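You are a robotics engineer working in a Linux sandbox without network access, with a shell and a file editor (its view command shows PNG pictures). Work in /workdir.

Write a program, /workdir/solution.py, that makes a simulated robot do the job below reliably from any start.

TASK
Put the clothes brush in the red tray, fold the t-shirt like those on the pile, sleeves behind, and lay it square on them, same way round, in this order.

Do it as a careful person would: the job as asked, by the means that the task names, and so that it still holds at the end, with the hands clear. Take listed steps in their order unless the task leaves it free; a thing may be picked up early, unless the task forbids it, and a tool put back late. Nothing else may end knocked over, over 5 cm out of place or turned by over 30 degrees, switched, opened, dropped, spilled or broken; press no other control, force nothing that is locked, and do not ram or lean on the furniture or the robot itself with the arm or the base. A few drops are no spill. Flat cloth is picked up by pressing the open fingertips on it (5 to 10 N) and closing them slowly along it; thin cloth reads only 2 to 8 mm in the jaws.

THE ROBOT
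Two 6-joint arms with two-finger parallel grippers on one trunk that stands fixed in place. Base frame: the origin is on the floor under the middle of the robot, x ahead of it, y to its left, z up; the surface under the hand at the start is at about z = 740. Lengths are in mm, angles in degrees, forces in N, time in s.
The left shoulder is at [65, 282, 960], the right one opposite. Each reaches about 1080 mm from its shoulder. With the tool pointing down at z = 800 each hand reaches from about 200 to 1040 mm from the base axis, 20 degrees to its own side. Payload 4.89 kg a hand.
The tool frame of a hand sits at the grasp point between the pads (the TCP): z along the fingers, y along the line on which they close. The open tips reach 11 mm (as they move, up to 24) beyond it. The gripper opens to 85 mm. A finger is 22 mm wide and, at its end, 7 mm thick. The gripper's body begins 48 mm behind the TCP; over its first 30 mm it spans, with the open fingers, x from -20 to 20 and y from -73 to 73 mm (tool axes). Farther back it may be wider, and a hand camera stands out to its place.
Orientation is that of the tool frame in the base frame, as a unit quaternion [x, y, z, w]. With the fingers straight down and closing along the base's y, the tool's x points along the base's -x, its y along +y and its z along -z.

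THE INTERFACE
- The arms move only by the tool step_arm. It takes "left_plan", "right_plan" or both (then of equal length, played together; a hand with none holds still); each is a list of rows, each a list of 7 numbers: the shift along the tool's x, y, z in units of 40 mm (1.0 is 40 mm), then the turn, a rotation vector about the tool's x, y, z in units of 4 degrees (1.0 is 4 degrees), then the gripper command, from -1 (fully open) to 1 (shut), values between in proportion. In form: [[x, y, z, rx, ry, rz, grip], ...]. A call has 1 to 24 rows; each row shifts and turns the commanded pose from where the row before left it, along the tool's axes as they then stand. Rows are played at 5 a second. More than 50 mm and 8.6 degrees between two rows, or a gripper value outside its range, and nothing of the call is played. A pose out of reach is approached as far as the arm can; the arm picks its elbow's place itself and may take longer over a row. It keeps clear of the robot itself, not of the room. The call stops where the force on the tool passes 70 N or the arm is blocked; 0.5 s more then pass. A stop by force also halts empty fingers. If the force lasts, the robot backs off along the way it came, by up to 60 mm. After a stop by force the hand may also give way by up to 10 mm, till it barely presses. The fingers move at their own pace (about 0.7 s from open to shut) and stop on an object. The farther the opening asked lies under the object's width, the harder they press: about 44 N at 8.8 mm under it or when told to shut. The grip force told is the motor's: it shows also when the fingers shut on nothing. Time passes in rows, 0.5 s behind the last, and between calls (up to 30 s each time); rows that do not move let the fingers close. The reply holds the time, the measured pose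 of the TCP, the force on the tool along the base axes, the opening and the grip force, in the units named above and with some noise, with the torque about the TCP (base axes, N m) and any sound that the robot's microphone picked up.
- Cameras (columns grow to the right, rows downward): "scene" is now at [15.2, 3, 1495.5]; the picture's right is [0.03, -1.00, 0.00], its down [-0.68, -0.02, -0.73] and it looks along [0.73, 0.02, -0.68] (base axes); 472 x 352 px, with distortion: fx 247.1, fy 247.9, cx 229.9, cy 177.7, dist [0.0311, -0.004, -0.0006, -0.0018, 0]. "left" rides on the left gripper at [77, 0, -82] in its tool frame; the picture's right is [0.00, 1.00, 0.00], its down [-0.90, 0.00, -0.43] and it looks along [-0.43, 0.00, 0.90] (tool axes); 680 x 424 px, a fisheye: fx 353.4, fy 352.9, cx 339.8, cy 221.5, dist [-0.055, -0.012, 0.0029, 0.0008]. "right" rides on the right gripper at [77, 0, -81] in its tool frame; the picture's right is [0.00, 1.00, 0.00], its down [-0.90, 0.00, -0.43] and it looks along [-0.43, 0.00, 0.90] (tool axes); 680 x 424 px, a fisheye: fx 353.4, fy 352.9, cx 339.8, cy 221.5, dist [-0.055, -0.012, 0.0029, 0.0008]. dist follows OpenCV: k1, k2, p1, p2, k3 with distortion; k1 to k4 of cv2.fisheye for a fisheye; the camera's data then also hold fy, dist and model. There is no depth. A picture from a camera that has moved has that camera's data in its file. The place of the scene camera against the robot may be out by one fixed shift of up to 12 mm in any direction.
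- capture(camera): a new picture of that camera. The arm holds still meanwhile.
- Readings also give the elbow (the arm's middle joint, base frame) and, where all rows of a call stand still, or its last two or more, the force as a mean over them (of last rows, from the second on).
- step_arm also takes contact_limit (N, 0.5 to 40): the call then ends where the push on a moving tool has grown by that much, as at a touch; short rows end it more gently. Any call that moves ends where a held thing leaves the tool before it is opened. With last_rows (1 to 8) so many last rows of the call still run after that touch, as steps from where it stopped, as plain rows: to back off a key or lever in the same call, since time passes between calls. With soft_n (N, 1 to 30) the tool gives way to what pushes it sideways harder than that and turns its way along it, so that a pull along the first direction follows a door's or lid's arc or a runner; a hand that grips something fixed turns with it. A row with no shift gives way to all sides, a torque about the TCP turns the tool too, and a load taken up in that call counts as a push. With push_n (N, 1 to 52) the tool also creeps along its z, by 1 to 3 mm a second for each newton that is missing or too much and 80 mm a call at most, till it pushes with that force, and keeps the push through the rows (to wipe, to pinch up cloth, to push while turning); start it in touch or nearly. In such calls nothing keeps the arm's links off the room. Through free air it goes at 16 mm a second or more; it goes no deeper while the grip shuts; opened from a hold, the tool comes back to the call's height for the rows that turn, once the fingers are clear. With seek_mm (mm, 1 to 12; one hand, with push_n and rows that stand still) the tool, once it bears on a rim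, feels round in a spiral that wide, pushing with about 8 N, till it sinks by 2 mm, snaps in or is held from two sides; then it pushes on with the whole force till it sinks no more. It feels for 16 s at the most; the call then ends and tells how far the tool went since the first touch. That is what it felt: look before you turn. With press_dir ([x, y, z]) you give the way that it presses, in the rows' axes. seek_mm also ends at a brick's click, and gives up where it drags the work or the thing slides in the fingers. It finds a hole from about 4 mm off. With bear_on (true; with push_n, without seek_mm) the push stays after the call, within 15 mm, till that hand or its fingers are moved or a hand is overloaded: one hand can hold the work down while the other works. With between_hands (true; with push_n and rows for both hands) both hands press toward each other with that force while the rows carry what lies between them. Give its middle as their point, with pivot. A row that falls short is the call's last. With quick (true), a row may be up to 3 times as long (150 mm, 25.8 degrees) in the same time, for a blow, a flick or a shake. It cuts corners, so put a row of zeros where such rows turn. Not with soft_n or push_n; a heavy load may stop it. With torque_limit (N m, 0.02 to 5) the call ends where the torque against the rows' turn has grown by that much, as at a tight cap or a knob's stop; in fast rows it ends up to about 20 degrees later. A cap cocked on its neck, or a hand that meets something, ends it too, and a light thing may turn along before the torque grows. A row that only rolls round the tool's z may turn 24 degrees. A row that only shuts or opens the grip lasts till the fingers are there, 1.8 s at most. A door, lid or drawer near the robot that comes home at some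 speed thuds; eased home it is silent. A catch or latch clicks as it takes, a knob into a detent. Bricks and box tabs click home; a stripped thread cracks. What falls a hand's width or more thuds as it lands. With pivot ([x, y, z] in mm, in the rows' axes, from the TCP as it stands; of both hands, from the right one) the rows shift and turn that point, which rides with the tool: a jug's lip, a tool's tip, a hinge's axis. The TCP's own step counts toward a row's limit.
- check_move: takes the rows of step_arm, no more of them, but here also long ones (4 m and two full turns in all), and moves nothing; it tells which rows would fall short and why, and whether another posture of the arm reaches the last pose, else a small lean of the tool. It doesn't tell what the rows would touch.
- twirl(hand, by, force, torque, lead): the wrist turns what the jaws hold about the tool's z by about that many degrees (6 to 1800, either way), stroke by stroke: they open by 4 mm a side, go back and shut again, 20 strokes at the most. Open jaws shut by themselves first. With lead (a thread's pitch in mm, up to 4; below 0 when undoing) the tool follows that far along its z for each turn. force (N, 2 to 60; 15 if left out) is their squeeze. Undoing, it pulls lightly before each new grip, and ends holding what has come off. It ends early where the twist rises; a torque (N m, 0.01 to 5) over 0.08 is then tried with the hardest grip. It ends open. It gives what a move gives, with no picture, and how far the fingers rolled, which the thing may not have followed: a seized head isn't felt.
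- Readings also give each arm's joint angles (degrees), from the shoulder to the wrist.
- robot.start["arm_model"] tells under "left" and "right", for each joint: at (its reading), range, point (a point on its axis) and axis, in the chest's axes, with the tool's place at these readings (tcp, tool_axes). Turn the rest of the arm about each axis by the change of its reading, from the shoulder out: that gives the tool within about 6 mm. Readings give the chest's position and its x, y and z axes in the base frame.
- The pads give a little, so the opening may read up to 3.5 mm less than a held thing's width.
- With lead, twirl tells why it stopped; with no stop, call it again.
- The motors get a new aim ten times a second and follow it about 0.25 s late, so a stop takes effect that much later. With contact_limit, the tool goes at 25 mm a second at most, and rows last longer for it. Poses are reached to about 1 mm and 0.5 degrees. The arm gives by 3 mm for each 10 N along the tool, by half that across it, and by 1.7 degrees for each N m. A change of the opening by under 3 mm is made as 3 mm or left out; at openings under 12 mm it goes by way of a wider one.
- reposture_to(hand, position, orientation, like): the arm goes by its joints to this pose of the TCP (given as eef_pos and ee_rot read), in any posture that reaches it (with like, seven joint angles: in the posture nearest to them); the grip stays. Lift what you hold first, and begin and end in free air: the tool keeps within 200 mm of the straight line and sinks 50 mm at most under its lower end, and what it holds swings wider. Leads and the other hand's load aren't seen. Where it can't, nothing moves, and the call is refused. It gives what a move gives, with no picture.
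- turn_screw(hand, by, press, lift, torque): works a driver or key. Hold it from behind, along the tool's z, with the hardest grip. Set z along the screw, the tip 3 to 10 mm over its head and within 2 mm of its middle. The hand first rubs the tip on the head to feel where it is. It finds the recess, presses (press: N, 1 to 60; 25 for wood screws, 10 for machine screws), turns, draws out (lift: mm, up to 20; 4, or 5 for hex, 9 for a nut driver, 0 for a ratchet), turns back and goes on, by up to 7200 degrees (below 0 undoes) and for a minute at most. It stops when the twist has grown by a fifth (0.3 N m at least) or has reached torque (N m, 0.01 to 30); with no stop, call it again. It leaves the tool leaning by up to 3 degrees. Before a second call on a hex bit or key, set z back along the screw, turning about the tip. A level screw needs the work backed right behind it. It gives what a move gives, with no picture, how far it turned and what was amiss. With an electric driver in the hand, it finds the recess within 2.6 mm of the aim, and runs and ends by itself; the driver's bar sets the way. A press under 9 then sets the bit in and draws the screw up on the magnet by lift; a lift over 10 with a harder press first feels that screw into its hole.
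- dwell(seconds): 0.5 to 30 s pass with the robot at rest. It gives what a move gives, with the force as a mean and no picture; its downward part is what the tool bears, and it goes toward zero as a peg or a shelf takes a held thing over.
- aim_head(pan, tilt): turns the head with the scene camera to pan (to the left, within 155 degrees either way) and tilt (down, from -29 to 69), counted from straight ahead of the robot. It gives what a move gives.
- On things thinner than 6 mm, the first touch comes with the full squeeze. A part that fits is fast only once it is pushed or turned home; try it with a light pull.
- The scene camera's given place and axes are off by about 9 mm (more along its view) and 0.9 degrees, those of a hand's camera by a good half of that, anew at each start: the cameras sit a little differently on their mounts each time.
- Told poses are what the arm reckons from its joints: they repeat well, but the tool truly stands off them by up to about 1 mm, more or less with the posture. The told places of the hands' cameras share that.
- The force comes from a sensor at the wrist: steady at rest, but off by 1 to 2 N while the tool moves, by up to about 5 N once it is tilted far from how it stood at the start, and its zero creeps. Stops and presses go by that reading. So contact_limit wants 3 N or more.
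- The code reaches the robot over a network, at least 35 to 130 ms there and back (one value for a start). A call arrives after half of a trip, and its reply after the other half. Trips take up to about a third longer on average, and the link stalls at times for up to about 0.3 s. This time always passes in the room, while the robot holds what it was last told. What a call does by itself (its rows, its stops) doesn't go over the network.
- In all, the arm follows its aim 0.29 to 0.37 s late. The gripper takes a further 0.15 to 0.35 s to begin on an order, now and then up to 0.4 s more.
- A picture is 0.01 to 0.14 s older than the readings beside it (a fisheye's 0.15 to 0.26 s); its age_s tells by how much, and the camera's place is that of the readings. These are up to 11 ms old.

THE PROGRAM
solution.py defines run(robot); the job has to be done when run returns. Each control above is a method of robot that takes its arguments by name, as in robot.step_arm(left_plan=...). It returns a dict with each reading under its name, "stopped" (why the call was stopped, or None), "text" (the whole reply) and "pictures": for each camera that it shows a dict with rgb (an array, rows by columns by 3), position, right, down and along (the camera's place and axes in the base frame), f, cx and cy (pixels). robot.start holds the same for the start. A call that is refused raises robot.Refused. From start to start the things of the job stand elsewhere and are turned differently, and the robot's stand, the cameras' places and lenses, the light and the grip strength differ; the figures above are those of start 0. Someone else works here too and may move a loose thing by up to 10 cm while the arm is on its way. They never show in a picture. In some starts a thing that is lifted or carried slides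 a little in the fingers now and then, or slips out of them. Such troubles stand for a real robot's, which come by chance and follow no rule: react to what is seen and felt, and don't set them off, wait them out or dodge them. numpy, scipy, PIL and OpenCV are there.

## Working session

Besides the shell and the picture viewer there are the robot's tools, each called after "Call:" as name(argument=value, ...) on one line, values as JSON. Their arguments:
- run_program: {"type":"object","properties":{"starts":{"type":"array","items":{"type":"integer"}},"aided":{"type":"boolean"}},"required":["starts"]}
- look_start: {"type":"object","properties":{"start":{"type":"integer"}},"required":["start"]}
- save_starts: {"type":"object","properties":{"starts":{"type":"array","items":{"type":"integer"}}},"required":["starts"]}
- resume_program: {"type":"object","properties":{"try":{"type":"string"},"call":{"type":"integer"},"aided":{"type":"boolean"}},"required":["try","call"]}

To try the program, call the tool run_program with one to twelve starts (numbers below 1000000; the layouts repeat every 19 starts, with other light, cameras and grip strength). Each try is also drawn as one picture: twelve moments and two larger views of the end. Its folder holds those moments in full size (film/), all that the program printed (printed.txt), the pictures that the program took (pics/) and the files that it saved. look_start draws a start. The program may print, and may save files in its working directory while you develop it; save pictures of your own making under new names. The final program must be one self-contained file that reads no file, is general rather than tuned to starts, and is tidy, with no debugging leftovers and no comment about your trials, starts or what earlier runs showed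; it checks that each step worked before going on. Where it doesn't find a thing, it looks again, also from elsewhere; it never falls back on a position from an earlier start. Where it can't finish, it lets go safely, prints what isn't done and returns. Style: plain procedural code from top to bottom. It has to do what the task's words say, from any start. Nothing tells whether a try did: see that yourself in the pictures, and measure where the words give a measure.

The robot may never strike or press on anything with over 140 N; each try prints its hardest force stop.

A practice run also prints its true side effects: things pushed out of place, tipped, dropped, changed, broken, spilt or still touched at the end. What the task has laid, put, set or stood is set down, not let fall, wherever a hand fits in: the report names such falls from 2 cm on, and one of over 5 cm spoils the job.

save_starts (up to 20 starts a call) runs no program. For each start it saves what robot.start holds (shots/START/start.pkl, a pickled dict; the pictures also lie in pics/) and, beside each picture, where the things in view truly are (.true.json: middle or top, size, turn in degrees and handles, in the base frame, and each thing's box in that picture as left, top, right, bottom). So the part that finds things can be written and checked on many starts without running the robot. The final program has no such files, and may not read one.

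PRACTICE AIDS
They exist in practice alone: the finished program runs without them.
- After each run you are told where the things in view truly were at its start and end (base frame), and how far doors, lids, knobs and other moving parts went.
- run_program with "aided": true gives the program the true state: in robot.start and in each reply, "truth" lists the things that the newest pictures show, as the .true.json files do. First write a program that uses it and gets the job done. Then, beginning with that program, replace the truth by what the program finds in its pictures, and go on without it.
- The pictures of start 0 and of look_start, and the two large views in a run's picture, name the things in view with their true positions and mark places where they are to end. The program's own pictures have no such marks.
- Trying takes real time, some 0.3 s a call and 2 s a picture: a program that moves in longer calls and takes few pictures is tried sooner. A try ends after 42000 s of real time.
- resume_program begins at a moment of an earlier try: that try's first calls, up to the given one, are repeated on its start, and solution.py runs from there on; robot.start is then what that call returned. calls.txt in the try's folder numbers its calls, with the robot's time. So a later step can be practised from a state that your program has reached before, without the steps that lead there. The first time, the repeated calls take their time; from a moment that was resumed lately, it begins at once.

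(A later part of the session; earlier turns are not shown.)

View /workdir/v/a.png

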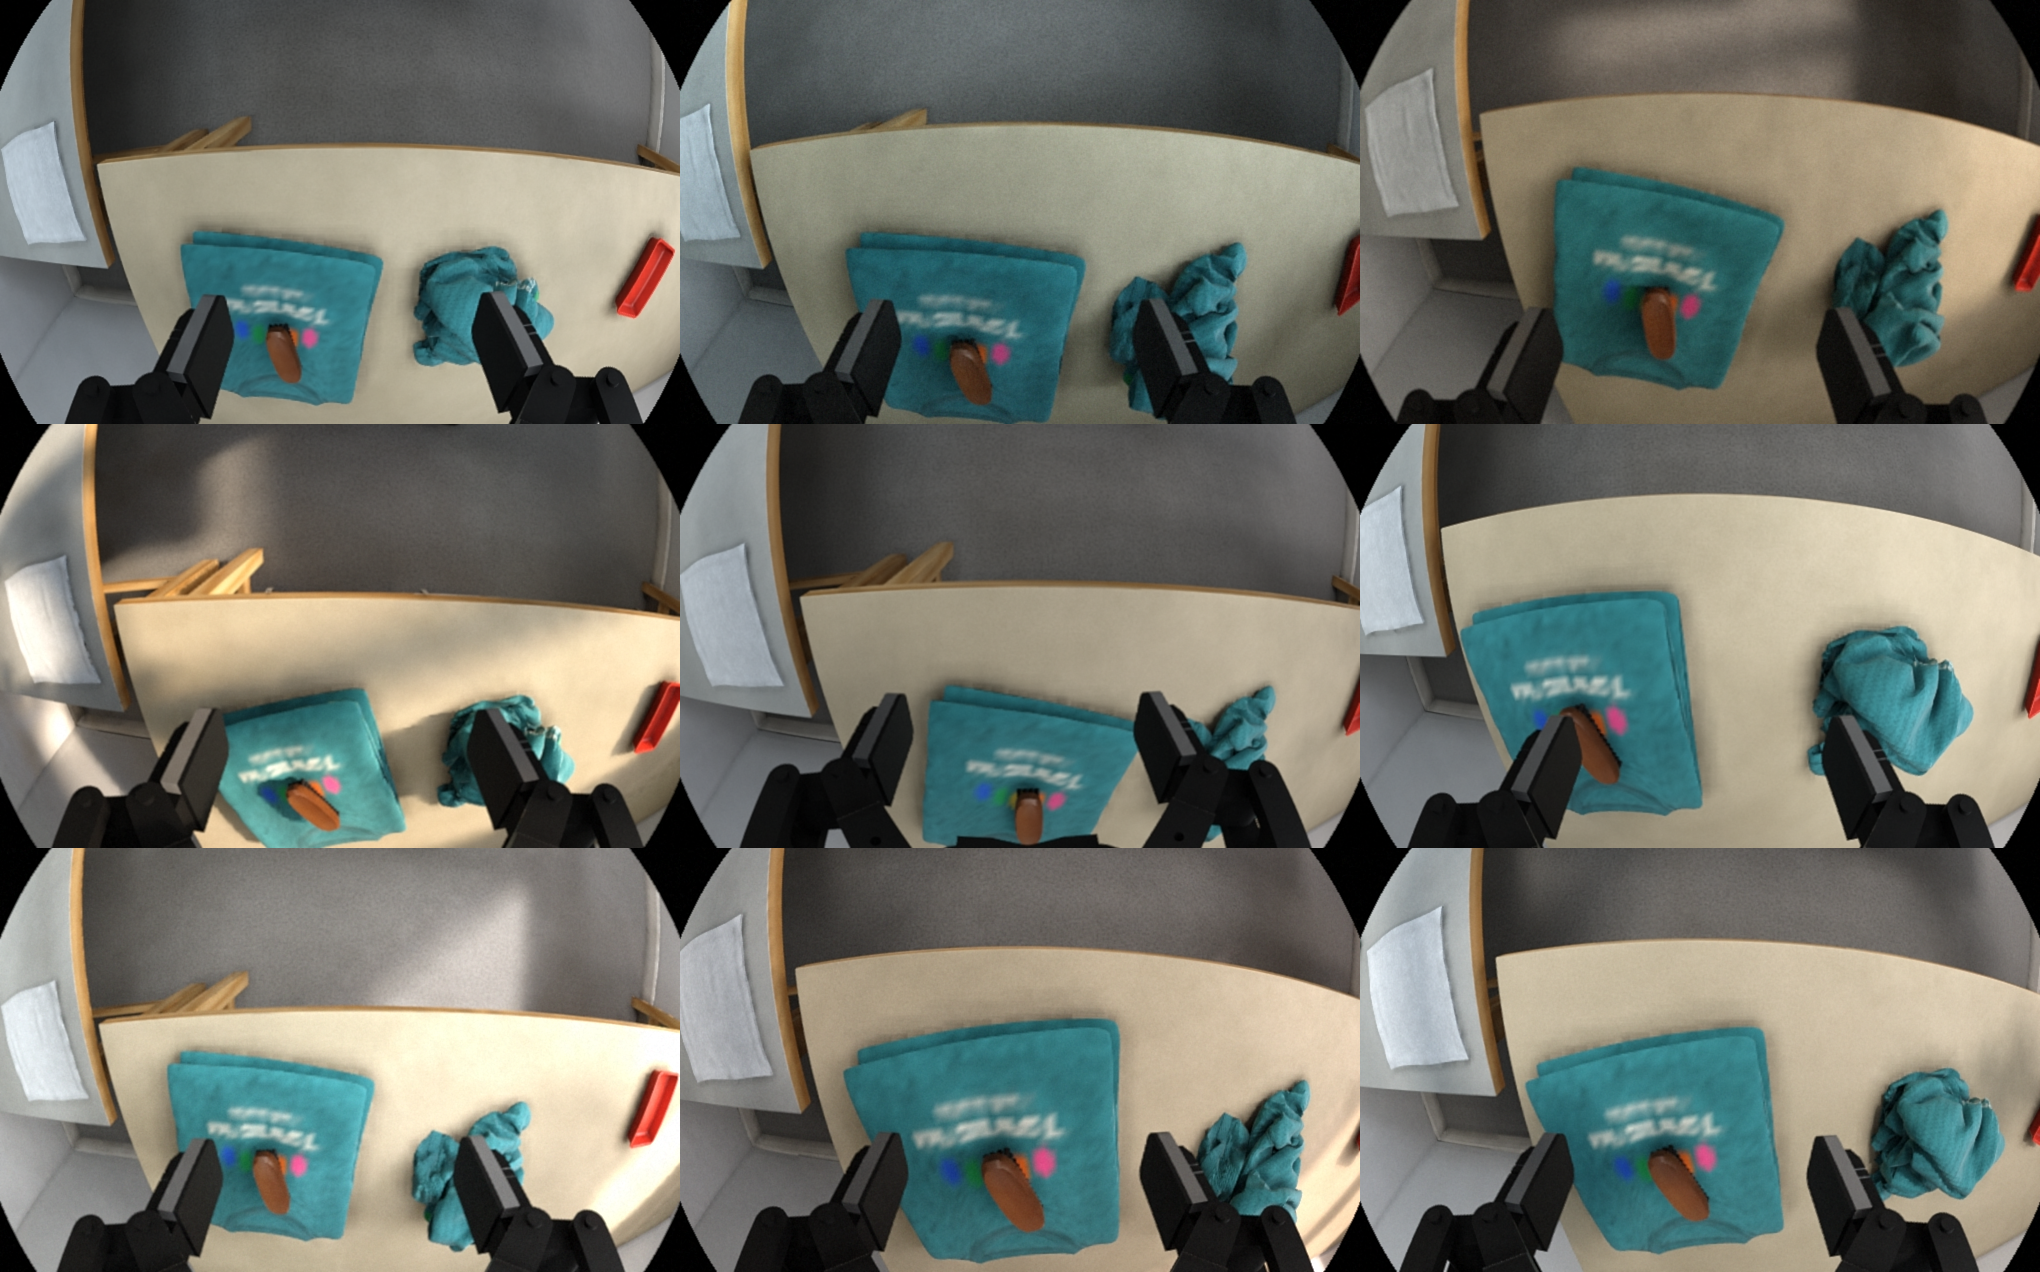

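```bash
mkdir -p /workdir/dev && cd /workdir/dev && cat > base.py <<'EOF'
import time
import numpy as np
import cv2
from scipy.spatial.transform import Rotation as Rot, Slerp

HANDS = ("left", "right")
DOWN = np.array([[-1.0, 0, 0], [0, 1.0, 0], [0, 0, -1.0]])
S = {}


def unit(v):
    v = np.asarray(v, float)
    return v / (np.linalg.norm(v) + 1e-12)


def rot(axis, deg):
    return Rot.from_rotvec(unit(axis) * np.radians(deg)).as_matrix()


def note(reply):
    S["last"] = reply
    return reply


def pos(h):
    return np.array(S["last"][h + "_eef_pos"], float)


def ori(h):
    return Rot.from_quat(S["last"][h + "_ee_rot"]).as_matrix()


def begin(robot):
    S["robot"] = robot
    note(robot.start)
    S["grip"] = {h: (-1.0 if robot.start[h + "_opening"] > 80 else (1.0 if robot.start[h + "_opening"] < 15 else 1 - robot.start[h + "_opening"] / 42.5)) for h in HANDS}
    S["t0"] = time.time()


def rows_for(h, path):
    p, R = pos(h), ori(h)
    rows = []
    for q, Q, g in path:
        d = R.T @ (np.asarray(q) - p) / 40.0
        w = np.degrees(Rot.from_matrix(R.T @ Q).as_rotvec()) / 4.0
        rows.append([float(x) for x in (*d, *w, np.clip(g, -1, 1))])
        p, R = np.asarray(q), Q
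    return rows


def play(paths, **kw):
    n = len(next(iter(paths.values())))
    for i in range(0, n, 24):
        plans = {h + "_plan": rows_for(h, p[i:i + 24]) for h, p in paths.items()}
        r = note(S["robot"].step_arm(**plans, **kw))
        for h, p in paths.items():
            S["grip"][h] = p[min(i + 23, n - 1)][2]
        if r["stopped"]:
            print("stopped:", r["stopped"])
            break
    return r


def line(p, R, q, Q, g, n):
    sl = Slerp([0, 1], Rot.from_matrix([R, Q]))
    return [(p + (q - p) * k / n, sl(k / n).as_matrix(), g) for k in range(1, n + 1)]


def move(step=40.0, turn=7.5, hold=0, **kw):
    """move(left=(p, R[, grip]), right=...)"""
    goals = {h: kw.pop(h) for h in HANDS if h in kw}
    n = 1
    full = {}
    for h, goal in goals.items():
        q = pos(h) if goal[0] is None else np.asarray(goal[0], float)
        Q = ori(h) if len(goal) < 2 or goal[1] is None else goal[1]
        g = goal[2] if len(goal) > 2 else S["grip"][h]
        full[h] = q, Q, g
        a = np.degrees(Rot.from_matrix(ori(h).T @ Q).magnitude())
        n = max(n, int(np.ceil(np.linalg.norm(q - pos(h)) / step)), int(np.ceil(a / turn)))
    return play({h: line(pos(h), ori(h), q, Q, g, n) + [(q, Q, g)] * hold for h, (q, Q, g) in full.items()}, **kw)


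def look(cam):
    r = S["robot"].capture(camera=cam)
    S["shot"] = r
    return r["pictures"][cam]


def say(tag=""):
    r = S["last"]
    print(f"[{tag}] real {time.time()-S['t0']:.0f} clock {r['clock']}", *(f"| {h[0]} {r[h+'_eef_pos']} F {r[h+'_wrist_force']} o {r[h+'_opening']}" for h in HANDS), r["stopped"] or "")
EOF
cat > mk.sh <<'EOF'
#!/bin/bash
cd /workdir/dev; cat "$@" > ../solution.py; python3 -m py_compile ../solution.py
EOF
chmod +x mk.sh
cat > e1.py <<'EOF'


def run(robot):
    begin(robot)
    import os, sys
    print(os.getcwd(), sys.version, os.cpu_count())
    print([m for m in dir(robot) if not m.startswith('_')])
    print(robot.start.get("truth"))
    r = move(left=([600, 300, 1150], DOWN), right=([600, -300, 1150], DOWN))
    print(r["text"], r.keys(), list(r.get("pictures", {})))
    say("up")
    look("scene"); print(S["shot"].keys(), S["shot"]["text"]); say("pic")
    T = rot([0, 1, 0], -25) @ DOWN
    move(left=([700, 50, 1200], rot([0, 1, 0], -25) @ DOWN), right=([600, -400, 1150], DOWN)); say("over")
    look("left"); say("pic")
    T = rot([0, 0, 1], -28) @ rot([0, 1, 0], -20) @ DOWN
    move(left=([850, -29, 950], T)); say("above")
    r = move(left=([850, -29, 800], T), contact_limit=5); say("down"); print(r["text"])
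    move(left=(None, None, 1.0), hold=3); say("shut")
    move(left=([780, 20, 1200], T)); say("lift")
    look("scene")
    move(left=([600, 100, 1450], rot([0, 0, 1], -28) @ rot([0, 1, 0], -70) @ DOWN)); say("lift")
    look("scene")
    r = note(robot.dwell(seconds=2)); say("dwell"); print(r["text"])
    note(robot.aim_head(pan=10, tilt=25))
    look("scene"); print(S["shot"].get("truth"))
    say("end")
EOF
./mk.sh base.py e1.py
```

```text
(no output)
```

Call:
run_program(starts=[0], aided=true)

```text
start 0: the program ran to its end; ended at 28 s after 14 calls; force stops 0; side effects: studio tee is still touched; picture: runs/003_start0/film.png
truly, at the start (base frame, mm): clothes brush middle [912.0, -353.0, 795.0], turned -80.0 degrees; tee caddy top [804.0, 438.0, 744.0], turned -97.0 degrees; teal t-shirt middle [847.0, -29.0, 784.0], its own corners (two of the hem, then the upper outer ends) [[855.0, -122.0, 743.0], [829.0, -18.0, 742.0], [972.0, -109.0, 752.0], [788.0, -97.0, 741.0]], the middle of its top edge [879.0, 81.0, 744.0], 12% lying open; red tray middle [804.0, 438.0, 757.0], turned -97.0 degrees; folded teal t-shirt middle [922.0, -371.0, 769.0], turned -94.0 degrees; folded teal t-shirt middle [916.0, -365.0, 750.0], turned -96.0 degrees
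truly, at the end (base frame, mm): clothes brush middle [912.0, -353.0, 795.0], turned -80.0 degrees; tee caddy top [804.0, 438.0, 744.0], turned -97.0 degrees; teal t-shirt middle [623.0, 78.0, 1278.0], its own corners (two of the hem, then the upper outer ends) [[700.0, -23.0, 1241.0], [700.0, 68.0, 1317.0], [659.0, 70.0, 1106.0], [663.0, 8.0, 1067.0]], the middle of its top edge [543.0, 103.0, 1083.0], 8% lying open
3]
right_ee_rot: [0.0, 1.0, 0.0, 0.0]
right_wrist_force: [-0.1, -0.1, 0.4]
right_ft_torque: [0.02, -0.03, -0.01]
right_opening: 85.2
right_finger_force: 0.1
right_joint angles: [-12.3, 4.3, 0.0, 84.5, 88.7, 90.0, -12.3]
right_elbow: [92.0, -420.0, 1384.0]
left joints allow a turn about the tool's z of: [160.0, -180.0]
chest position: [-0.1, -0.0, 960.0]
chest axes: [[1.0, 0.0, 0.0001], [0.0, 1.0, 0.0], [-0.0001, 0.0, 1.0]]
head pan, tilt: [1.7, 42.7]
[shut] real 128 clock 17.7 | l [849.3, -29.6, 801.3] F [1.3, -0.6, 2.6] o 9.2 | r [599.7, -400.5, 1150.3] F [-0.1, -0.1, 0.7] o 85.2 
[lift] real 188 clock 21.5 | l [779.9, 17.9, 1198.7] F [2.2, 0.1, -2.7] o 8.8 | r [599.8, -400.5, 1150.3] F [-0.3, -0.6, 0.4] o 85.2 
[lift] real 224 clock 24.1 | l [599.4, 99.0, 1449.8] F [4.0, -1.1, -3.3] o 8.8 | r [599.8, -400.2, 1150.3] F [0.2, -0.7, -0.2] o 85.2 
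[dwell] real 259 clock 26.7 | l [600.3, 98.9, 1450.1] F [4.3, -0.9, -3.3] o 8.8 | r [599.8, -400.5, 1150.3] F [0.3, -0.9, 0.3] o 85.2 
clock: 26.7
left_eef_pos: [600.3, 98.9, 1450.1]
left_ee_rot: [0.201, 0.794, -0.138, 0.557]
left_wrist_force: [4.3, -0.9, -3.3]
left_mean force: [4.33, -1.0, -3.36]
left_ft_torque: [0.0, -0.01, -0.09]
left_opening: 8.8
left_finger_force: 43.5
left_joint angles: [12.7, -6.1, 0.0, 87.8, 151.1, 75.4, -5.7]
left_elbow: [15.0, 422.9, 1382.8]
right_eef_pos: [599.8, -400.5, 1150.3]
right_ee_rot: [0.0, 1.0, 0.0, -0.001]
right_wrist_force: [0.3, -0.9, 0.3]
right_mean force: [0.25, -0.8, 0.07]
right_ft_torque: [0.12, 0.03, 0.0]
right_opening: 85.2
right_finger_force: 0.1
right_joint angles: [-12.3, 4.3, 0.0, 84.5, 88.7, 90.0, -12.3]
right_elbow: [92.0, -420.0, 1384.0]
chest position: [0.0, -0.0, 960.0]
chest axes: [[1.0, 0.0, 0.0], [0.0, 1.0, 0.0], [0.0, 0.0, 1.0]]
head pan, tilt: [1.7, 42.7]
[{'name': 'clothes brush', 'centre': [912.0, -353.0, 795.0], 'size': [40.0, 120.0, 32.0], 'yaw': -80.0, 'tilt': 0, 'foot_top_z': [779.0, 811.0]}, {'name': 'tee caddy', 'top': [804.0, 438.0, 744.0], 'size': [92.0, 162.0], 'yaw': -97.0}, {'name': 'teal t-shirt', 'centre': [623.0, 78.0, 1278.0], 'corners': [[565.0, 11.0, 1085.0], [714.0, -24.0, 1261.0], [671.0, 134.0, 1107.0], [538.0, 146.0, 1112.0]], 'top_z': 1479.0, 'own_corners': [[700.0, -23.0, 1241.0], [700.0, 68.0, 1317.0], [659.0, 70.0, 1106.0], [663.0, 8.0, 1067.0]], 'lies_open': 0.08, 'neck': [543.0, 103.0, 1083.0]}]
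[end] real 277 clock 28.0 | l [600.3, 98.9, 1450.1] F [4.1, -1.0, -3.4] o 8.8 | r [599.8, -400.5, 1150.3] F [0.3, -0.9, -0.3] o 85.2
```

```bash
cd /workdir; ls -R runs/003_start0 | head -40; cat runs/003_start0/calls.txt | cut -c1-200; grep -v "^left_\|^right_\|^chest\|^head" runs/003_start0/printed.txt | cut -c1-420 | head -40
```

```text
runs/003_start0:
calls.txt
film
film.png
pics
printed.txt
solution.py

runs/003_start0/film:
00_0s.png
01_2s.png
02_2s.png
03_7s.png
04_14s.png
05_22s.png
06_22s.png
07_22s.png
08_24s.png
09_28s.png
10_28s.png
11_28s.png

runs/003_start0/pics:
000_left.json
000_left.png
000_right.json
000_right.png
000_scene.json
000_scene.png
002_scene.json
002_scene.png
004_left.json
004_left.png
012_scene.json
012_scene.png
014_scene.json
014_scene.png
017_scene.json
017_scene.png
1 1.7 s step_arm
2 1.8 s capture
3 4.8 s step_arm
4 4.9 s capture
5 7.2 s step_arm
6 14.0 s step_arm
7 17.7 s step_arm
8 21.5 s step_arm
9 21.6 s capture
10 24.1 s step_arm
11 24.1 s capture
12 26.7 s dwell
13 28.0 s aim_head
14 28.1 s capture
/workdir/runs/003_start0 3.13.15 (main, Aug  5 2026, 12:25:43) [GCC 15.3.0] 2
['Refused', 'start']
[{'name': 'clothes brush', 'centre': [912.0, -353.0, 795.0], 'size': [40.0, 120.0, 32.0], 'yaw': -80.0, 'tilt': 0, 'foot_top_z': [779.0, 811.0]}, {'name': 'tee caddy', 'top': [804.0, 438.0, 744.0], 'size': [92.0, 162.0], 'yaw': -97.0}, {'name': 'teal t-shirt', 'centre': [847.0, -29.0, 784.0], 'corners': [[777.0, -119.0, 743.0], [992.0, -94.0, 747.0], [919.0, 80.0, 750.0], [772.0, 35.0, 801.0]], 'top_z': 884.0, 'own_c
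clock: 1.7
left joints allow a turn about the tool's z of: [170.0, -170.0]
right joints allow a turn about the tool's z of: [170.0, -170.0]
[up] real 1 clock 1.7 | l [599.8, 299.8, 1149.6] F [0.3, -0.2, -0.4] o 85.2 | r [599.7, -299.0, 1149.7] F [-0.3, -0.8, -0.3] o 85.2 
dict_keys(['stopped', 'text', 'taken', 'truth', 'pictures']) taken
[pic] real 2 clock 1.7 | l [599.8, 299.8, 1149.6] F [0.3, -0.2, -0.4] o 85.2 | r [599.7, -299.0, 1149.7] F [-0.3, -0.8, -0.3] o 85.2 
[over] real 4 clock 4.8 | l [700.3, 51.6, 1200.7] F [1.7, 0.5, 0.2] o 85.2 | r [599.8, -400.4, 1150.3] F [-0.2, -0.6, 0.4] o 85.2 
[pic] real 5 clock 4.8 | l [700.3, 51.6, 1200.7] F [1.7, 0.5, 0.2] o 85.2 | r [599.8, -400.4, 1150.3] F [-0.2, -0.6, 0.4] o 85.2 
[above] real 6 clock 7.2 | l [849.8, -30.6, 950.0] F [1.5, -0.3, -0.8] o 85.2 | r [599.8, -400.5, 1150.3] F [-0.1, 0.0, 0.6] o 85.2 
[down] real 56 clock 14.0 | l [849.6, -29.4, 801.6] F [1.6, 1.2, 2.3] o 85.2 | r [599.7, -400.5, 1150.3] F [-0.1, -0.1, 0.4] o 85.2 
clock: 14.0
left joints allow a turn about the tool's z of: [160.0, -180.0]
[shut] real 128 clock 17.7 | l [849.3, -29.6, 801.3] F [1.3, -0.6, 2.6] o 9.2 | r [599.7, -400.5, 1150.3] F [-0.1, -0.1, 0.7] o 85.2 
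[lift] real 188 clock 21.5 | l [779.9, 17.9, 1198.7] F [2.2, 0.1, -2.7] o 8.8 | r [599.8, -400.5, 1150.3] F [-0.3, -0.6, 0.4] o 85.2 
[lift] real 224 clock 24.1 | l [599.4, 99.0, 1449.8] F [4.0, -1.1, -3.3] o 8.8 | r [599.8, -400.2, 1150.3] F [0.2, -0.7, -0.2] o 85.2 
[dwell] real 259 clock 26.7 | l [600.3, 98.9, 1450.1] F [4.3, -0.9, -3.3] o 8.8 | r [599.8, -400.5, 1150.3] F [0.3, -0.9, 0.3] o 85.2 
clock: 26.7
[{'name': 'clothes brush', 'centre': [912.0, -353.0, 795.0], 'size': [40.0, 120.0, 32.0], 'yaw': -80.0, 'tilt': 0, 'foot_top_z': [779.0, 811.0]}, {'name': 'tee caddy', 'top': [804.0, 438.0, 744.0], 'size': [92.0, 162.0], 'yaw': -97.0}, {'name': 'teal t-shirt', 'centre': [623.0, 78.0, 1278.0], 'corners': [[565.0, 11.0, 1085.0], [714.0, -24.0, 1261.0], [671.0, 134.0, 1107.0], [538.0, 146.0, 1112.0]], 'top_z': 1479.0, '
[end] real 277 clock 28.0 | l [600.3, 98.9, 1450.1] F [4.1, -1.0, -3.4] o 8.8 | r [599.8, -400.5, 1150.3] F [0.3, -0.9, -0.3] o 85.2 
```

View /workdir/runs/003_start0/film.png

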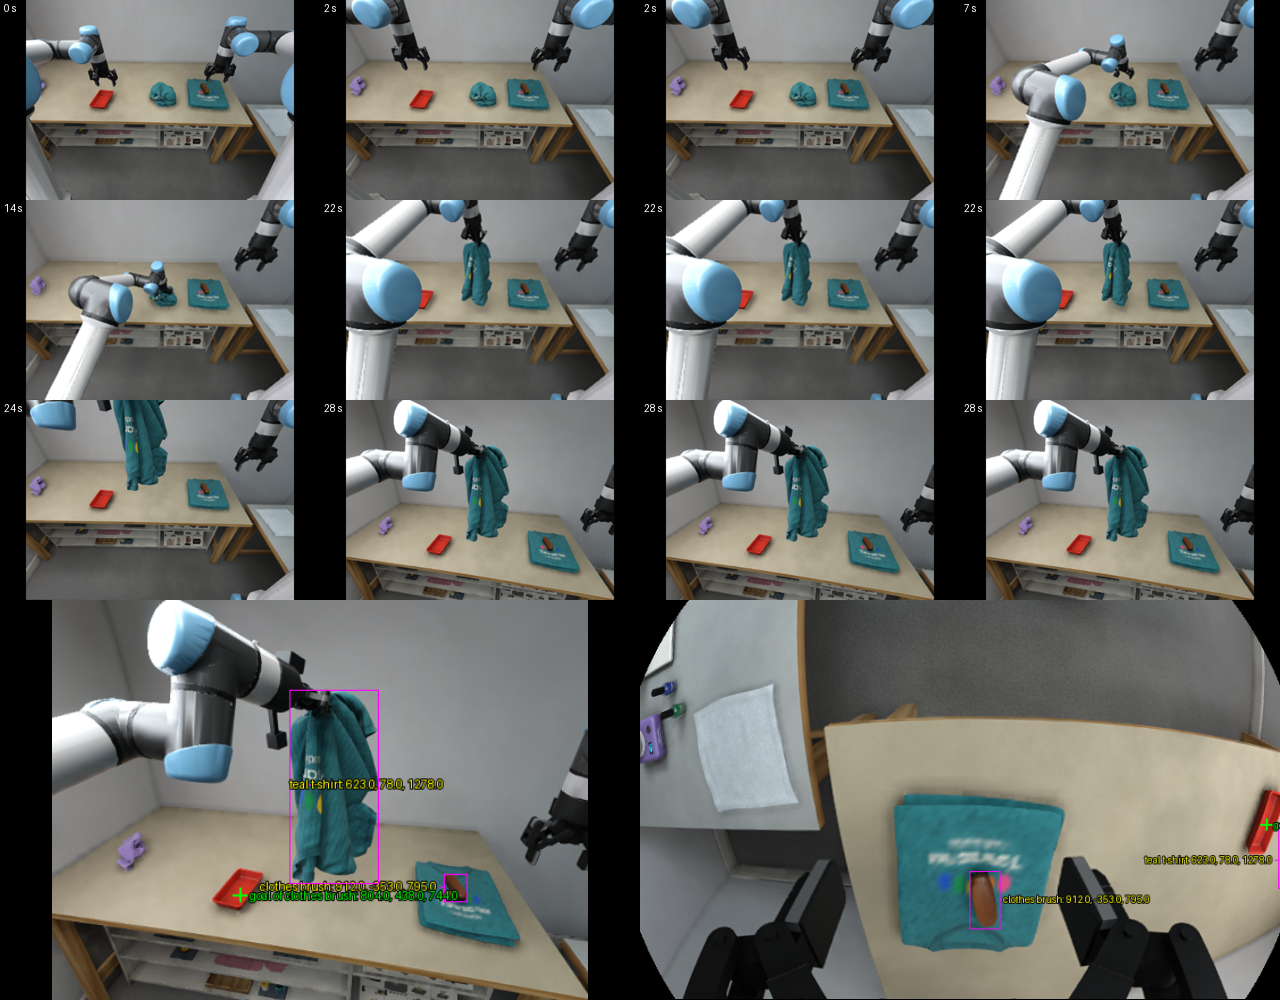

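```bash
cd /workdir/dev && cat > cam.py <<'EOF'


def project(pic, P):
    d = np.asarray(P, float) - pic["position"]
    x, y, z = d @ pic["right"], d @ pic["down"], d @ pic["along"]
    k = pic["dist"]
    if pic["model"] == "fisheye":
        r = np.hypot(x, y) + 1e-9
        t = np.arctan2(r, z)
        s = t * (1 + k[0] * t**2 + k[1] * t**4 + k[2] * t**6 + k[3] * t**8) / r
        u, v = x * s, y * s
        seen = t < 1.15
    else:
        seen = (z > 1) & (np.hypot(x, y) < 1.9 * z)
        x, y = x / np.maximum(z, 1), y / np.maximum(z, 1)
        r2 = x * x + y * y
        s = 1 + k[0] * r2 + k[1] * r2**2 + k[4] * r2**3
        u = x * s + 2 * k[2] * x * y + k[3] * (r2 + 2 * x * x)
        v = y * s + k[2] * (r2 + 2 * y * y) + 2 * k[3] * x * y
    uv = np.stack([u * pic["f"] + pic["cx"], v * pic["fy"] + pic["cy"]], -1)
    return np.where(seen[..., None], uv, -1000.0)


def rays(pic, uv):
    uv = np.asarray(uv, float)
    K = np.array([[pic["f"], 0, pic["cx"]], [0, pic["fy"], pic["cy"]], [0, 0, 1]])
    pts = uv.reshape(-1, 1, 2)
    if pic["model"] == "fisheye":
        n = cv2.fisheye.undistortPoints(pts, K, np.array(pic["dist"], float))
    else:
        n = cv2.undistortPoints(pts, K, np.array(pic["dist"], float))
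    n = n.reshape(uv.shape)
    d = n[..., :1] * pic["right"] + n[..., 1:] * pic["down"] + pic["along"]
    return d / np.linalg.norm(d, axis=-1, keepdims=True)


def on_level(pic, uv, z):
    d = rays(pic, uv)
    return pic["position"] + d * ((z - pic["position"][2]) / d[..., 2:])
EOF
cat > tools.py <<'EOF'
import json, numpy as np, cv2
exec(open('/workdir/dev/base.py').read()); exec(open('/workdir/dev/cam.py').read())
def load(path):
    path = path.replace('.png','')
    d = json.load(open(path+'.json'))
    for k in ('position','right','down','along','dist'): d[k]=np.array(d[k],float)
    d['rgb']=cv2.imread(path+'.png')[...,::-1].copy()
    return d
def ortho(pic,z=740,x0=400,x1=1400,y0=-700,y1=700,mm=2.0):
    X,Y=np.meshgrid(np.arange(x1,x0,-mm),np.arange(y1,y0,-mm),indexing='ij')
    uv=project(pic,np.stack([X,Y,np.full_like(X,z)],-1)).astype(np.float32)
    return cv2.remap(pic['rgb'],uv[...,0],uv[...,1],cv2.INTER_CUBIC)
def grid(im,x0=400,x1=1400,y0=-700,y1=700,mm=2.0,st=100):
    im=im.copy()
    for x in range(int(np.ceil(x0/st))*st,int(x1),st):
        r=int((x1-x)/mm); im[r:r+1,::4]=(255,255,0); cv2.putText(im,str(x),(2,r-2),0,0.35,(255,255,0))
    for y in range(int(np.ceil(y0/st))*st+ (st if y0%st==0 else 0),int(y1),st):
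        c=int((y1-y)/mm); im[::4,c:c+1]=(255,255,0); cv2.putText(im,str(y),(c+2,10),0,0.35,(255,255,0))
    return im
def save(path,im): cv2.imwrite(path,np.ascontiguousarray(im[...,::-1]))
def tile(ims,cols):
    h=max(i.shape[0] for i in ims); w=max(i.shape[1] for i in ims)
    ims=[np.pad(i,((0,h-i.shape[0]),(0,w-i.shape[1]),(0,0))) for i in ims]
    while len(ims)%cols: ims.append(np.zeros_like(ims[0]))
    return np.vstack([np.hstack(ims[r:r+cols]) for r in range(0,len(ims),cols)])
EOF
python3 -c "
from tools import *
a=load('../runs/003_start0/pics/002_scene'); b=load('../runs/003_start0/pics/004_left'); c=load('../runs/003_start0/pics/017_scene')
save('../v/a.png',tile([grid(ortho(a)),grid(ortho(b)),b['rgb'],cv2.resize(c['rgb'][20:250,120:330],None,fx=2.1,fy=2.1,interpolation=cv2.INTER_CUBIC)],2))
"; ps aux | head -20
```

```text
USER       PID %CPU %MEM    VSZ   RSS TTY      STAT START   TIME COMMAND
root         1  0.2  0.3  64492 12588 ?        S<Ll 03:01   0:04 /process_api --firecracker-init --addr 0.0.0.0:2024 --max-ws-buffer-size 32768 --block-local-connections --log-vsock-port 5002 --control-vsock-port 5001 --listen-vsock-port 2024 --tcp-readiness-only --auth-required
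root         2  0.0  0.0      0     0 ?        S    03:01   0:00 [kthreadd]
root         3  0.0  0.0      0     0 ?        S    03:01   0:00 [pool_workqueue_release]
root         4  0.0  0.0      0     0 ?        I<   03:01   0:00 [kworker/R-rcu_gp]
root         5  0.0  0.0      0     0 ?        I<   03:01   0:00 [kworker/R-sync_wq]
root         6  0.0  0.0      0     0 ?        I<   03:01   0:00 [kworker/R-kvfree_rcu_reclaim]
root         7  0.0  0.0      0     0 ?        I<   03:01   0:00 [kworker/R-slub_flushwq]
root         8  0.0  0.0      0     0 ?        I<   03:01   0:00 [kworker/R-netns]
root        10  0.0  0.0      0     0 ?        I<   03:01   0:00 [kworker/0:0H-kblockd]
root        11  0.0  0.0      0     0 ?        I    03:01   0:00 [kworker/0:1-mm_percpu_wq]
root        12  0.0  0.0      0     0 ?        I    03:01   0:00 [kworker/u8:0-ext4-rsv-conversion]
root        13  0.0  0.0      0     0 ?        I<   03:01   0:00 [kworker/R-mm_percpu_wq]
root        14  0.0  0.0      0     0 ?        S    03:01   0:00 [ksoftirqd/0]
root        15  0.0  0.0      0     0 ?        I    03:01   0:00 [rcu_preempt]
root        16  0.0  0.0      0     0 ?        S    03:01   0:00 [rcu_exp_par_gp_kthread_worker/0]
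root        17  0.0  0.0      0     0 ?        S    03:01   0:00 [rcu_exp_gp_kthread_worker]
root        18  0.0  0.0      0     0 ?        S    03:01   0:00 [migration/0]
root        19  0.0  0.0      0     0 ?        I<   03:01   0:00 [kworker/R-vmap_drain]
root        20  0.0  0.0      0     0 ?        I<   03:01   0:00 [kworker/R-vmap_drain_helpers]
```

View /workdir/v/a.png

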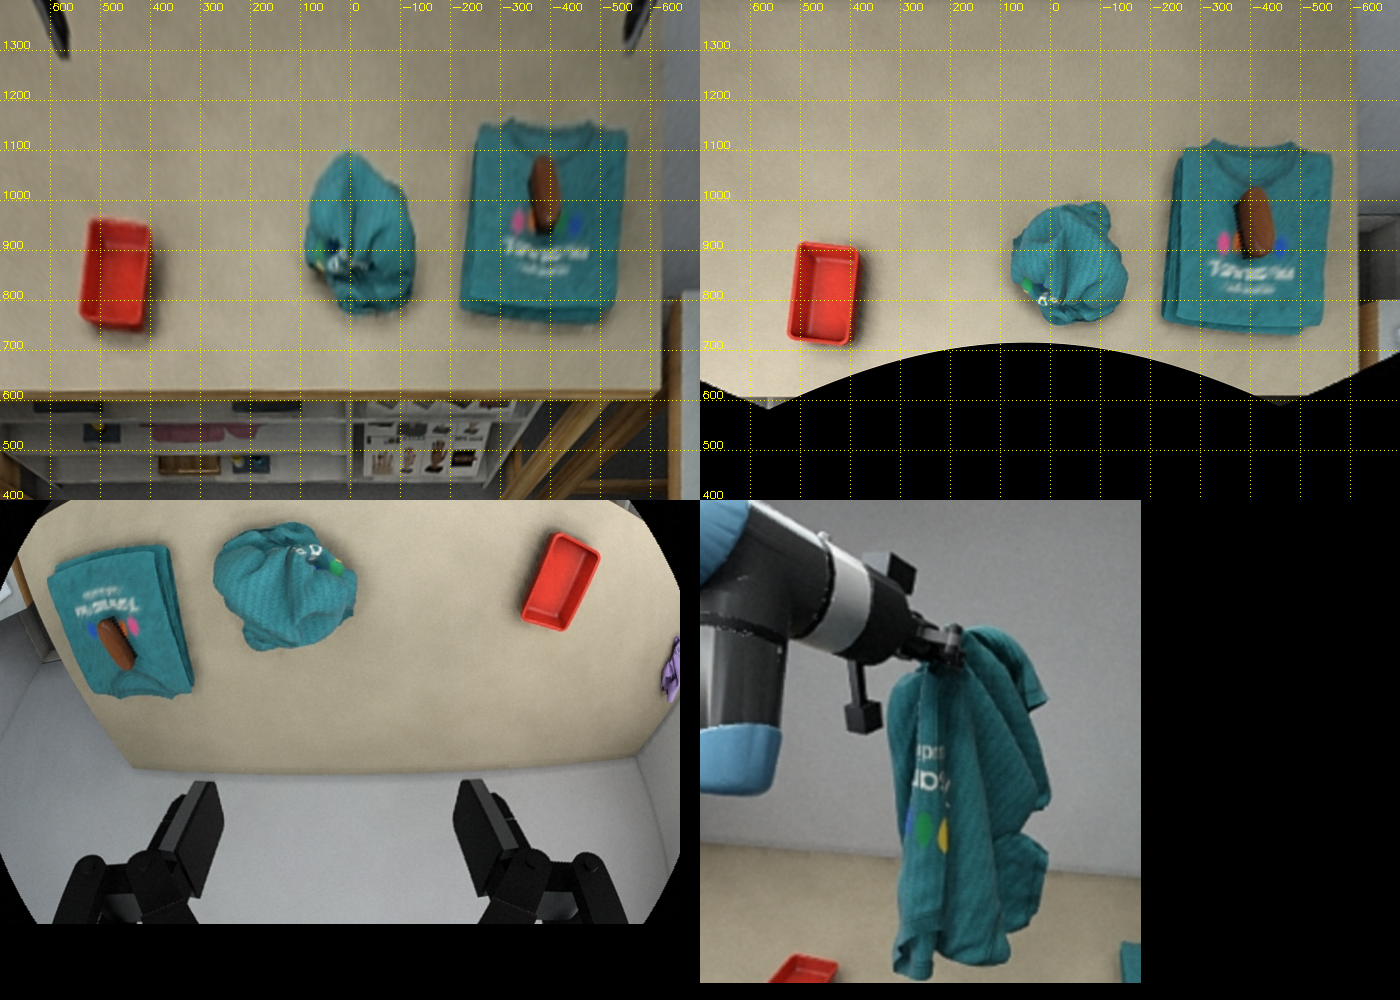

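```bash
cd /workdir/dev && cat > st1.py <<'EOF'
from tools import *
import pickle
for i in range(20):
    out=[]
    for c in ('scene','left','right'):
        p=load(f'../shots/{i}/pics/000_{c}')
        hsv=cv2.cvtColor(cv2.GaussianBlur(p['rgb'],(3,3),0),cv2.COLOR_RGB2HSV_FULL).astype(float); hsv[...,0]*=360/256
        def at(P):
            u,v=project(p,np.array(P,float))
            if not(3<u<p['rgb'].shape[1]-3 and 3<v<p['rgb'].shape[0]-3): return None
            return np.median(hsv[int(v)-2:int(v)+3,int(u)-2:int(u)+3].reshape(-1,3),0).astype(int).tolist()
        m=(hsv[...,0]>190)&(hsv[...,0]<220)&(hsv[...,1]>60)&(hsv[...,2]>120)
        out.append((c[0],'heap',at([850,-20,820]),'tab',at([680,100,740])))
        if c=='scene': out.append(('cap',np.median(hsv[m],0).astype(int).tolist()))
    print(i,*out)
EOF
python3 st1.py; python3 -c "
from tools import *
ims=[grid(ortho(load(f'../shots/{i}/pics/000_scene'),y0=-800,y1=1400,x1=1600,mm=3),y0=-800,y1=1400,x1=1600,mm=3) for i in (9,14)]
save('../v/a.png',tile(ims,2))"
```

```text
0 ('s', 'heap', [187, 138, 112], 'tab', [45, 44, 174]) ('cap', [203, 112, 189]) ('l', 'heap', [187, 145, 149], 'tab', [45, 41, 187]) ('r', 'heap', [189, 136, 145], 'tab', [56, 28, 175])
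1 ('s', 'heap', [187, 138, 112], 'tab', [35, 53, 187]) ('cap', [203, 118, 142]) ('l', 'heap', [23, 38, 27], 'tab', [46, 33, 170]) ('r', 'heap', [199, 40, 19], 'tab', [45, 37, 206])
2 ('s', 'heap', [182, 152, 69], 'tab', [39, 60, 156]) ('cap', [201, 105, 159]) ('l', 'heap', [187, 157, 131], 'tab', [60, 30, 172]) ('r', 'heap', [188, 165, 108], 'tab', [60, 27, 176])
3 ('s', 'heap', [182, 147, 80], 'tab', [40, 65, 201]) ('cap', [199, 110, 155]) ('l', 'heap', [184, 140, 120], 'tab', [46, 54, 220]) ('r', 'heap', [181, 145, 94], 'tab', [35, 71, 211])
4 ('s', 'heap', [194, 164, 97], 'tab', [46, 24, 140]) ('cap', [206, 144, 150]) ('l', 'heap', [192, 160, 141], 'tab', [42, 27, 163]) ('r', 'heap', [189, 149, 111], 'tab', [42, 34, 173])
5 ('s', 'heap', [184, 152, 107], 'tab', [45, 54, 255]) ('cap', [202, 117, 152]) ('l', 'heap', [184, 116, 105], 'tab', [40, 58, 249]) ('r', 'heap', [39, 40, 19], 'tab', [39, 65, 253])
6 ('s', 'heap', [185, 139, 125], 'tab', [39, 52, 191]) ('cap', [202, 119, 148]) ('l', 'heap', [187, 154, 142], 'tab', [47, 39, 198]) ('r', 'heap', [0, 0, 5], 'tab', [39, 45, 186])
7 ('s', 'heap', [187, 139, 132], 'tab', [42, 43, 183]) ('cap', [203, 117, 170]) ('l', 'heap', [185, 141, 135], 'tab', [36, 54, 190]) ('r', 'heap', [185, 138, 171], 'tab', [40, 42, 229])
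8 ('s', 'heap', [182, 148, 106], 'tab', [45, 51, 194]) ('cap', [199, 101, 209]) ('l', 'heap', [184, 124, 115], 'tab', [39, 56, 232]) ('r', 'heap', [180, 24, 21], 'tab', [57, 33, 195])
9 ('s', 'heap', [180, 122, 117], 'tab', [30, 73, 226]) ('cap', [201, 89, 197]) ('l', 'heap', [187, 115, 134], 'tab', [39, 46, 252]) ('r', 'heap', [150, 20, 23], 'tab', [60, 31, 255])
10 ('s', 'heap', [185, 135, 130], 'tab', [42, 48, 204]) ('cap', [202, 124, 155]) ('l', 'heap', [188, 153, 123], 'tab', [42, 42, 182]) ('r', 'heap', [19, 48, 17], 'tab', [45, 54, 254])
11 ('s', 'heap', [191, 157, 99], 'tab', [42, 34, 151]) ('cap', [206, 121, 175]) ('l', 'heap', [279, 7, 105], 'tab', [35, 47, 216]) ('r', 'heap', [189, 148, 124], 'tab', [39, 36, 187])
12 ('s', 'heap', [181, 124, 130], 'tab', [33, 65, 206]) ('cap', [206, 110, 192]) ('l', 'heap', [181, 109, 192], 'tab', [36, 59, 254]) ('r', 'heap', [182, 110, 174], 'tab', [46, 45, 255])
13 ('s', 'heap', [181, 145, 75], 'tab', [42, 59, 163]) ('cap', [201, 102, 168]) ('l', 'heap', [184, 108, 122], 'tab', [40, 55, 215]) ('r', 'heap', [184, 136, 138], 'tab', [33, 53, 234])
14 ('s', 'heap', [184, 139, 104], 'tab', [36, 54, 158]) ('cap', [203, 103, 222]) ('l', 'heap', [187, 128, 161], 'tab', [39, 46, 209]) ('r', 'heap', [185, 131, 159], 'tab', [37, 48, 207])
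15 ('s', 'heap', [185, 136, 121], 'tab', [37, 53, 207]) ('cap', [202, 121, 144]) ('l', 'heap', [187, 148, 152], 'tab', [43, 42, 196]) ('r', 'heap', [185, 145, 139], 'tab', [37, 48, 206])
16 ('s', 'heap', [181, 139, 57], 'tab', [36, 67, 165]) ('cap', [202, 102, 168]) ('l', 'heap', [189, 159, 145], 'tab', [67, 26, 210]) ('r', 'heap', [182, 134, 109], 'tab', [33, 69, 210])
17 ('s', 'heap', [180, 142, 99], 'tab', [43, 62, 165]) ('cap', [198, 107, 148]) ('l', 'heap', [185, 153, 112], 'tab', [42, 55, 172]) ('r', 'heap', [60, 57, 10], 'tab', [42, 70, 223])
18 ('s', 'heap', [178, 130, 108], 'tab', [36, 58, 181]) ('cap', [205, 117, 165]) ('l', 'heap', [182, 112, 135], 'tab', [36, 55, 217]) ('r', 'heap', [177, 106, 116], 'tab', [32, 69, 229])
19 ('s', 'heap', [187, 153, 123], 'tab', [45, 45, 167]) ('cap', [203, 112, 192]) ('l', 'heap', [188, 105, 141], 'tab', [36, 49, 219]) ('r', 'heap', [182, 129, 161], 'tab', [37, 55, 233])
```

View /workdir/v/a.png

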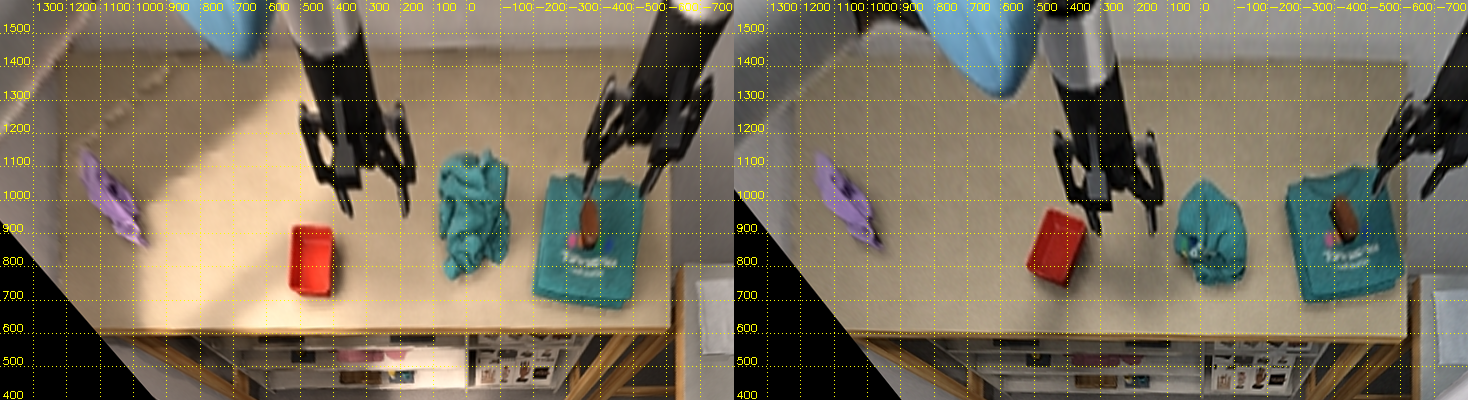

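```bash
cd /workdir/dev && cat > base.py <<'EOF'
import time
import numpy as np
import cv2
from scipy import ndimage, optimize
from scipy.spatial.transform import Rotation as Rot, Slerp

HANDS = ("left", "right")
SIDE = {"left": 1.0, "right": -1.0}
OTHER = {"left": "right", "right": "left"}
DOWN = np.array([[-1.0, 0, 0], [0, 1.0, 0], [0, 0, -1.0]])
X, Y, Z = np.eye(3)
OPEN, SHUT = -1.0, 1.0
S = {}


def vec(*a):
    return np.array(a, float)


def unit(v):
    v = np.asarray(v, float)
    return v / (np.linalg.norm(v) + 1e-12)


def rot(axis, deg):
    return Rot.from_rotvec(unit(axis) * np.radians(deg)).as_matrix()


def heading(deg):
    return vec(np.cos(np.radians(deg)), np.sin(np.radians(deg)), 0)


def tool(az=0.0, tilt=0.0, spin=0.0):
    """Tool axes: leaning from straight down by tilt toward azimuth az; without spin the jaws close across that lean."""
    return rot(Z, az) @ rot(Y, -tilt) @ DOWN @ rot(Z, spin)


def gap(mm):
    """Gripper command for an opening."""
    return 1.0 - mm / 42.5


def arm_joints(h, p, R):
    """Joint angles for a tool pose and the reach that is left (mm, below zero when out of reach)."""
    s = SIDE[h]
    a = R[:, 2]
    w = np.asarray(p, float) - 242.0 * a - vec(60, 420 * s, 960)
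    r = max(np.hypot(w[0], w[1]), 135.0)
    az = np.arctan2(w[1], w[0]) + s * np.arcsin(134.0 / r)
    out, n = vec(np.cos(az), np.sin(az), 0), vec(-np.sin(az), np.cos(az), 0)
    u = unit(np.cross(a, n))
    c = w - 100.0 * u
    d = np.hypot(c @ out, c[2])
    bend = np.arccos(np.clip((d * d - 425.0**2 - 392.0**2) / (2 * 425.0 * 392.0), -1, 1))
    lean = np.arctan2(c @ out, c[2]) - np.arctan2(392 * np.sin(bend), 425 + 392 * np.cos(bend))
    pitch = lean + bend + np.arctan2(u[2], u @ out)
    roll = np.arccos(np.clip(-s * (a @ n), -1, 1))
    spin = s * np.arctan2(u @ R[:, 1], -u @ R[:, 0])
    return np.degrees([-s * az, lean, bend, pitch, roll, spin]), 817.0 - d


def note(reply):
    S["last"] = reply
    return reply


def pos(h):
    return np.array(S["last"][h + "_eef_pos"], float)


def ori(h):
    return Rot.from_quat(S["last"][h + "_ee_rot"]).as_matrix()


def opening(h):
    return S["last"][h + "_opening"]


def begin(robot):
    S["robot"] = robot
    note(robot.start)
    S["grip"] = {h: (OPEN if opening(h) > 80 else SHUT if robot.start[h + "_finger_force"] > 5 else gap(opening(h))) for h in HANDS}
    S["t0"] = time.time()


def rows_for(h, path):
    p, R = pos(h), ori(h)
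    rows = []
    for q, Q, g in path:
        d = R.T @ (np.asarray(q) - p) / 40.0
        w = np.degrees(Rot.from_matrix(R.T @ Q).as_rotvec()) / 4.0
        rows.append([float(x) for x in (*d, *w, np.clip(g, -1, 1))])
        p, R = np.asarray(q), Q
    return rows


def play(paths, **kw):
    n = len(next(iter(paths.values())))
    for i in range(0, n, 24):
        plans = {h + "_plan": rows_for(h, p[i:i + 24]) for h, p in paths.items()}
        rows = np.vstack(list(plans.values()))
        quick = np.linalg.norm(rows[:, :3], axis=1).max() > 1.24 or np.linalg.norm(rows[:, 3:6], axis=1).max() > 2.13
        t = S["last"]["clock"]
        r = note(S["robot"].step_arm(**plans, **kw, **({"quick": True} if quick else {})))
        for h, p in paths.items():
            S["grip"][h] = p[min(i + 23, n - 1)][2]
        miss = {h[0]: round(float(np.linalg.norm(pos(h) - p[min(i + 23, n - 1)][0])), 1) for h, p in paths.items()}
        print(f"   rows {min(24, n - i)} quick {quick} took {r['clock'] - t:.1f} miss {miss}", r["stopped"] or "")
        if r["stopped"]:
            break
    return r


def plan(frames):
    """Rows for both hands through key frames: {"left": (p, R, grip), "right": ..., "rows": n or "step": mm}."""
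    hands = [h for h in HANDS if any(h in f for f in frames)]
    now = {h: (pos(h), ori(h), S["grip"][h]) for h in hands}
    paths = {h: [] for h in hands}
    for f in frames:
        goal = {}
        n = 1.0
        step = f.get("step", 100.0)
        for h in hands:
            given = tuple(f.get(h, ())) + (None,) * 3
            goal[h] = tuple(old if new is None else new for old, new in zip(now[h], given))
            angle = np.degrees(Rot.from_matrix(now[h][1].T @ goal[h][1]).magnitude())
            n = max(n, np.linalg.norm(goal[h][0] - now[h][0]) / step, angle / (0.17 * step))
        ease = f.get("ease", False)
        n = f.get("rows") or int(np.ceil(n * (1.45 if ease else 1.0)))
        ts = np.arange(1, n + 1) / n
        if ease:
            ts = 0.8 * (0.5 - 0.5 * np.cos(np.pi * ts)) + 0.2 * ts
        for h in hands:
            (p, R, g), (q, Q, k) = now[h], goal[h]
            turn = Slerp([0, 1], Rot.from_matrix([R, Q]))
            paths[h] += [(p + (q - p) * t, turn(min(t, 1.0)).as_matrix(), g + (k - g) * t if f.get("slow_grip") else k) for t in ts]
        now = goal
    return paths


def go(*frames, **kw):
    paths = plan(frames)
    for h, path in paths.items():
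        worst = min(arm_joints(h, p, R)[1] for p, R, _ in path)
        if worst < 0:
            print("   out of reach:", h, round(worst))
    return play(paths, **kw)


def look(cam):
    r = S["robot"].capture(camera=cam)
    S["shot"] = r
    return r["pictures"][cam]


def truth(name="teal t-shirt"):
    for src in (S.get("shot", {}), S["last"], S["robot"].start):
        for t in src.get("truth") or []:
            if t["name"] == name:
                return t


def say(tag=""):
    r = S["last"]
    print(f"[{tag}] real {time.time()-S['t0']:.0f} clock {r['clock']}", *(f"| {h[0]} {r[h+'_eef_pos']} F {r[h+'_wrist_force']} o {r[h+'_opening']}" for h in HANDS), r["stopped"] or "", flush=True)
EOF
python3 -c "
from tools import *
print(arm_joints('left',[600.3, 98.9, 1450.1],Rot.from_quat([0.201, 0.794, -0.138, 0.557]).as_matrix()),[12.7, -6.1, 0.0, 87.8, 151.1, 75.4, -5.7])
print(arm_joints('right',[401.1, -632.3, 1037.5],DOWN),[-51.4, -13.9, 0.0, 117.6, 103.7, 90.0, -51.4])
print(arm_joints('left',[592.3, 163.4, 1020.1],DOWN),[12.6, 13.5, 0.0, 92.9, 106.5, 90.0, 12.5])
"

```

```text
(array([ 12.69689384,  -6.04650603,  87.75449702, 151.05563834,
        75.5240432 ,   5.67324736]), np.float64(227.64082376089289)) [12.7, -6.1, 0.0, 87.8, 151.1, 75.4, -5.7]
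(array([-51.38078847, -13.88980656, 117.62472829, 103.73492173,
        90.        ,  51.38078847]), np.float64(392.9819175607196)) [-51.4, -13.9, 0.0, 117.6, 103.7, 90.0, -51.4]
(array([ 12.63012616,  13.55212429,  92.90714352, 106.45926781,
        90.        , -12.63012616]), np.float64(253.62628477417286)) [12.6, 13.5, 0.0, 92.9, 106.5, 90.0, 12.5]
```

```bash
cd /workdir/dev && sed -i 's/spin = s \* np.arctan2(u @ R/spin = -s * np.arctan2(u @ R/' base.py && cat > e2.py <<'EOF'


def run(robot):
    begin(robot)
    print("wall", time.time())
    go({"left": (vec(640, 430, 1180), tool(0, 5)), "right": (vec(700, -370, 1230), tool(0, 10)), "ease": True}); say("survey")
    note(robot.aim_head(pan=0, tilt=42))
    look("scene"); look("left"); look("right")
    go({"left": (vec(700, 100, 1150), tool(0, 5)), "right": (vec(860, -370, 1030), tool(0, 0)), "ease": True}); say("survey")
    look("left"); look("right")
    print(S["shot"]["truth"])
    print("wall", time.time())
EOF
./mk.sh base.py cam.py e2.py
```

```text
(no output)
```

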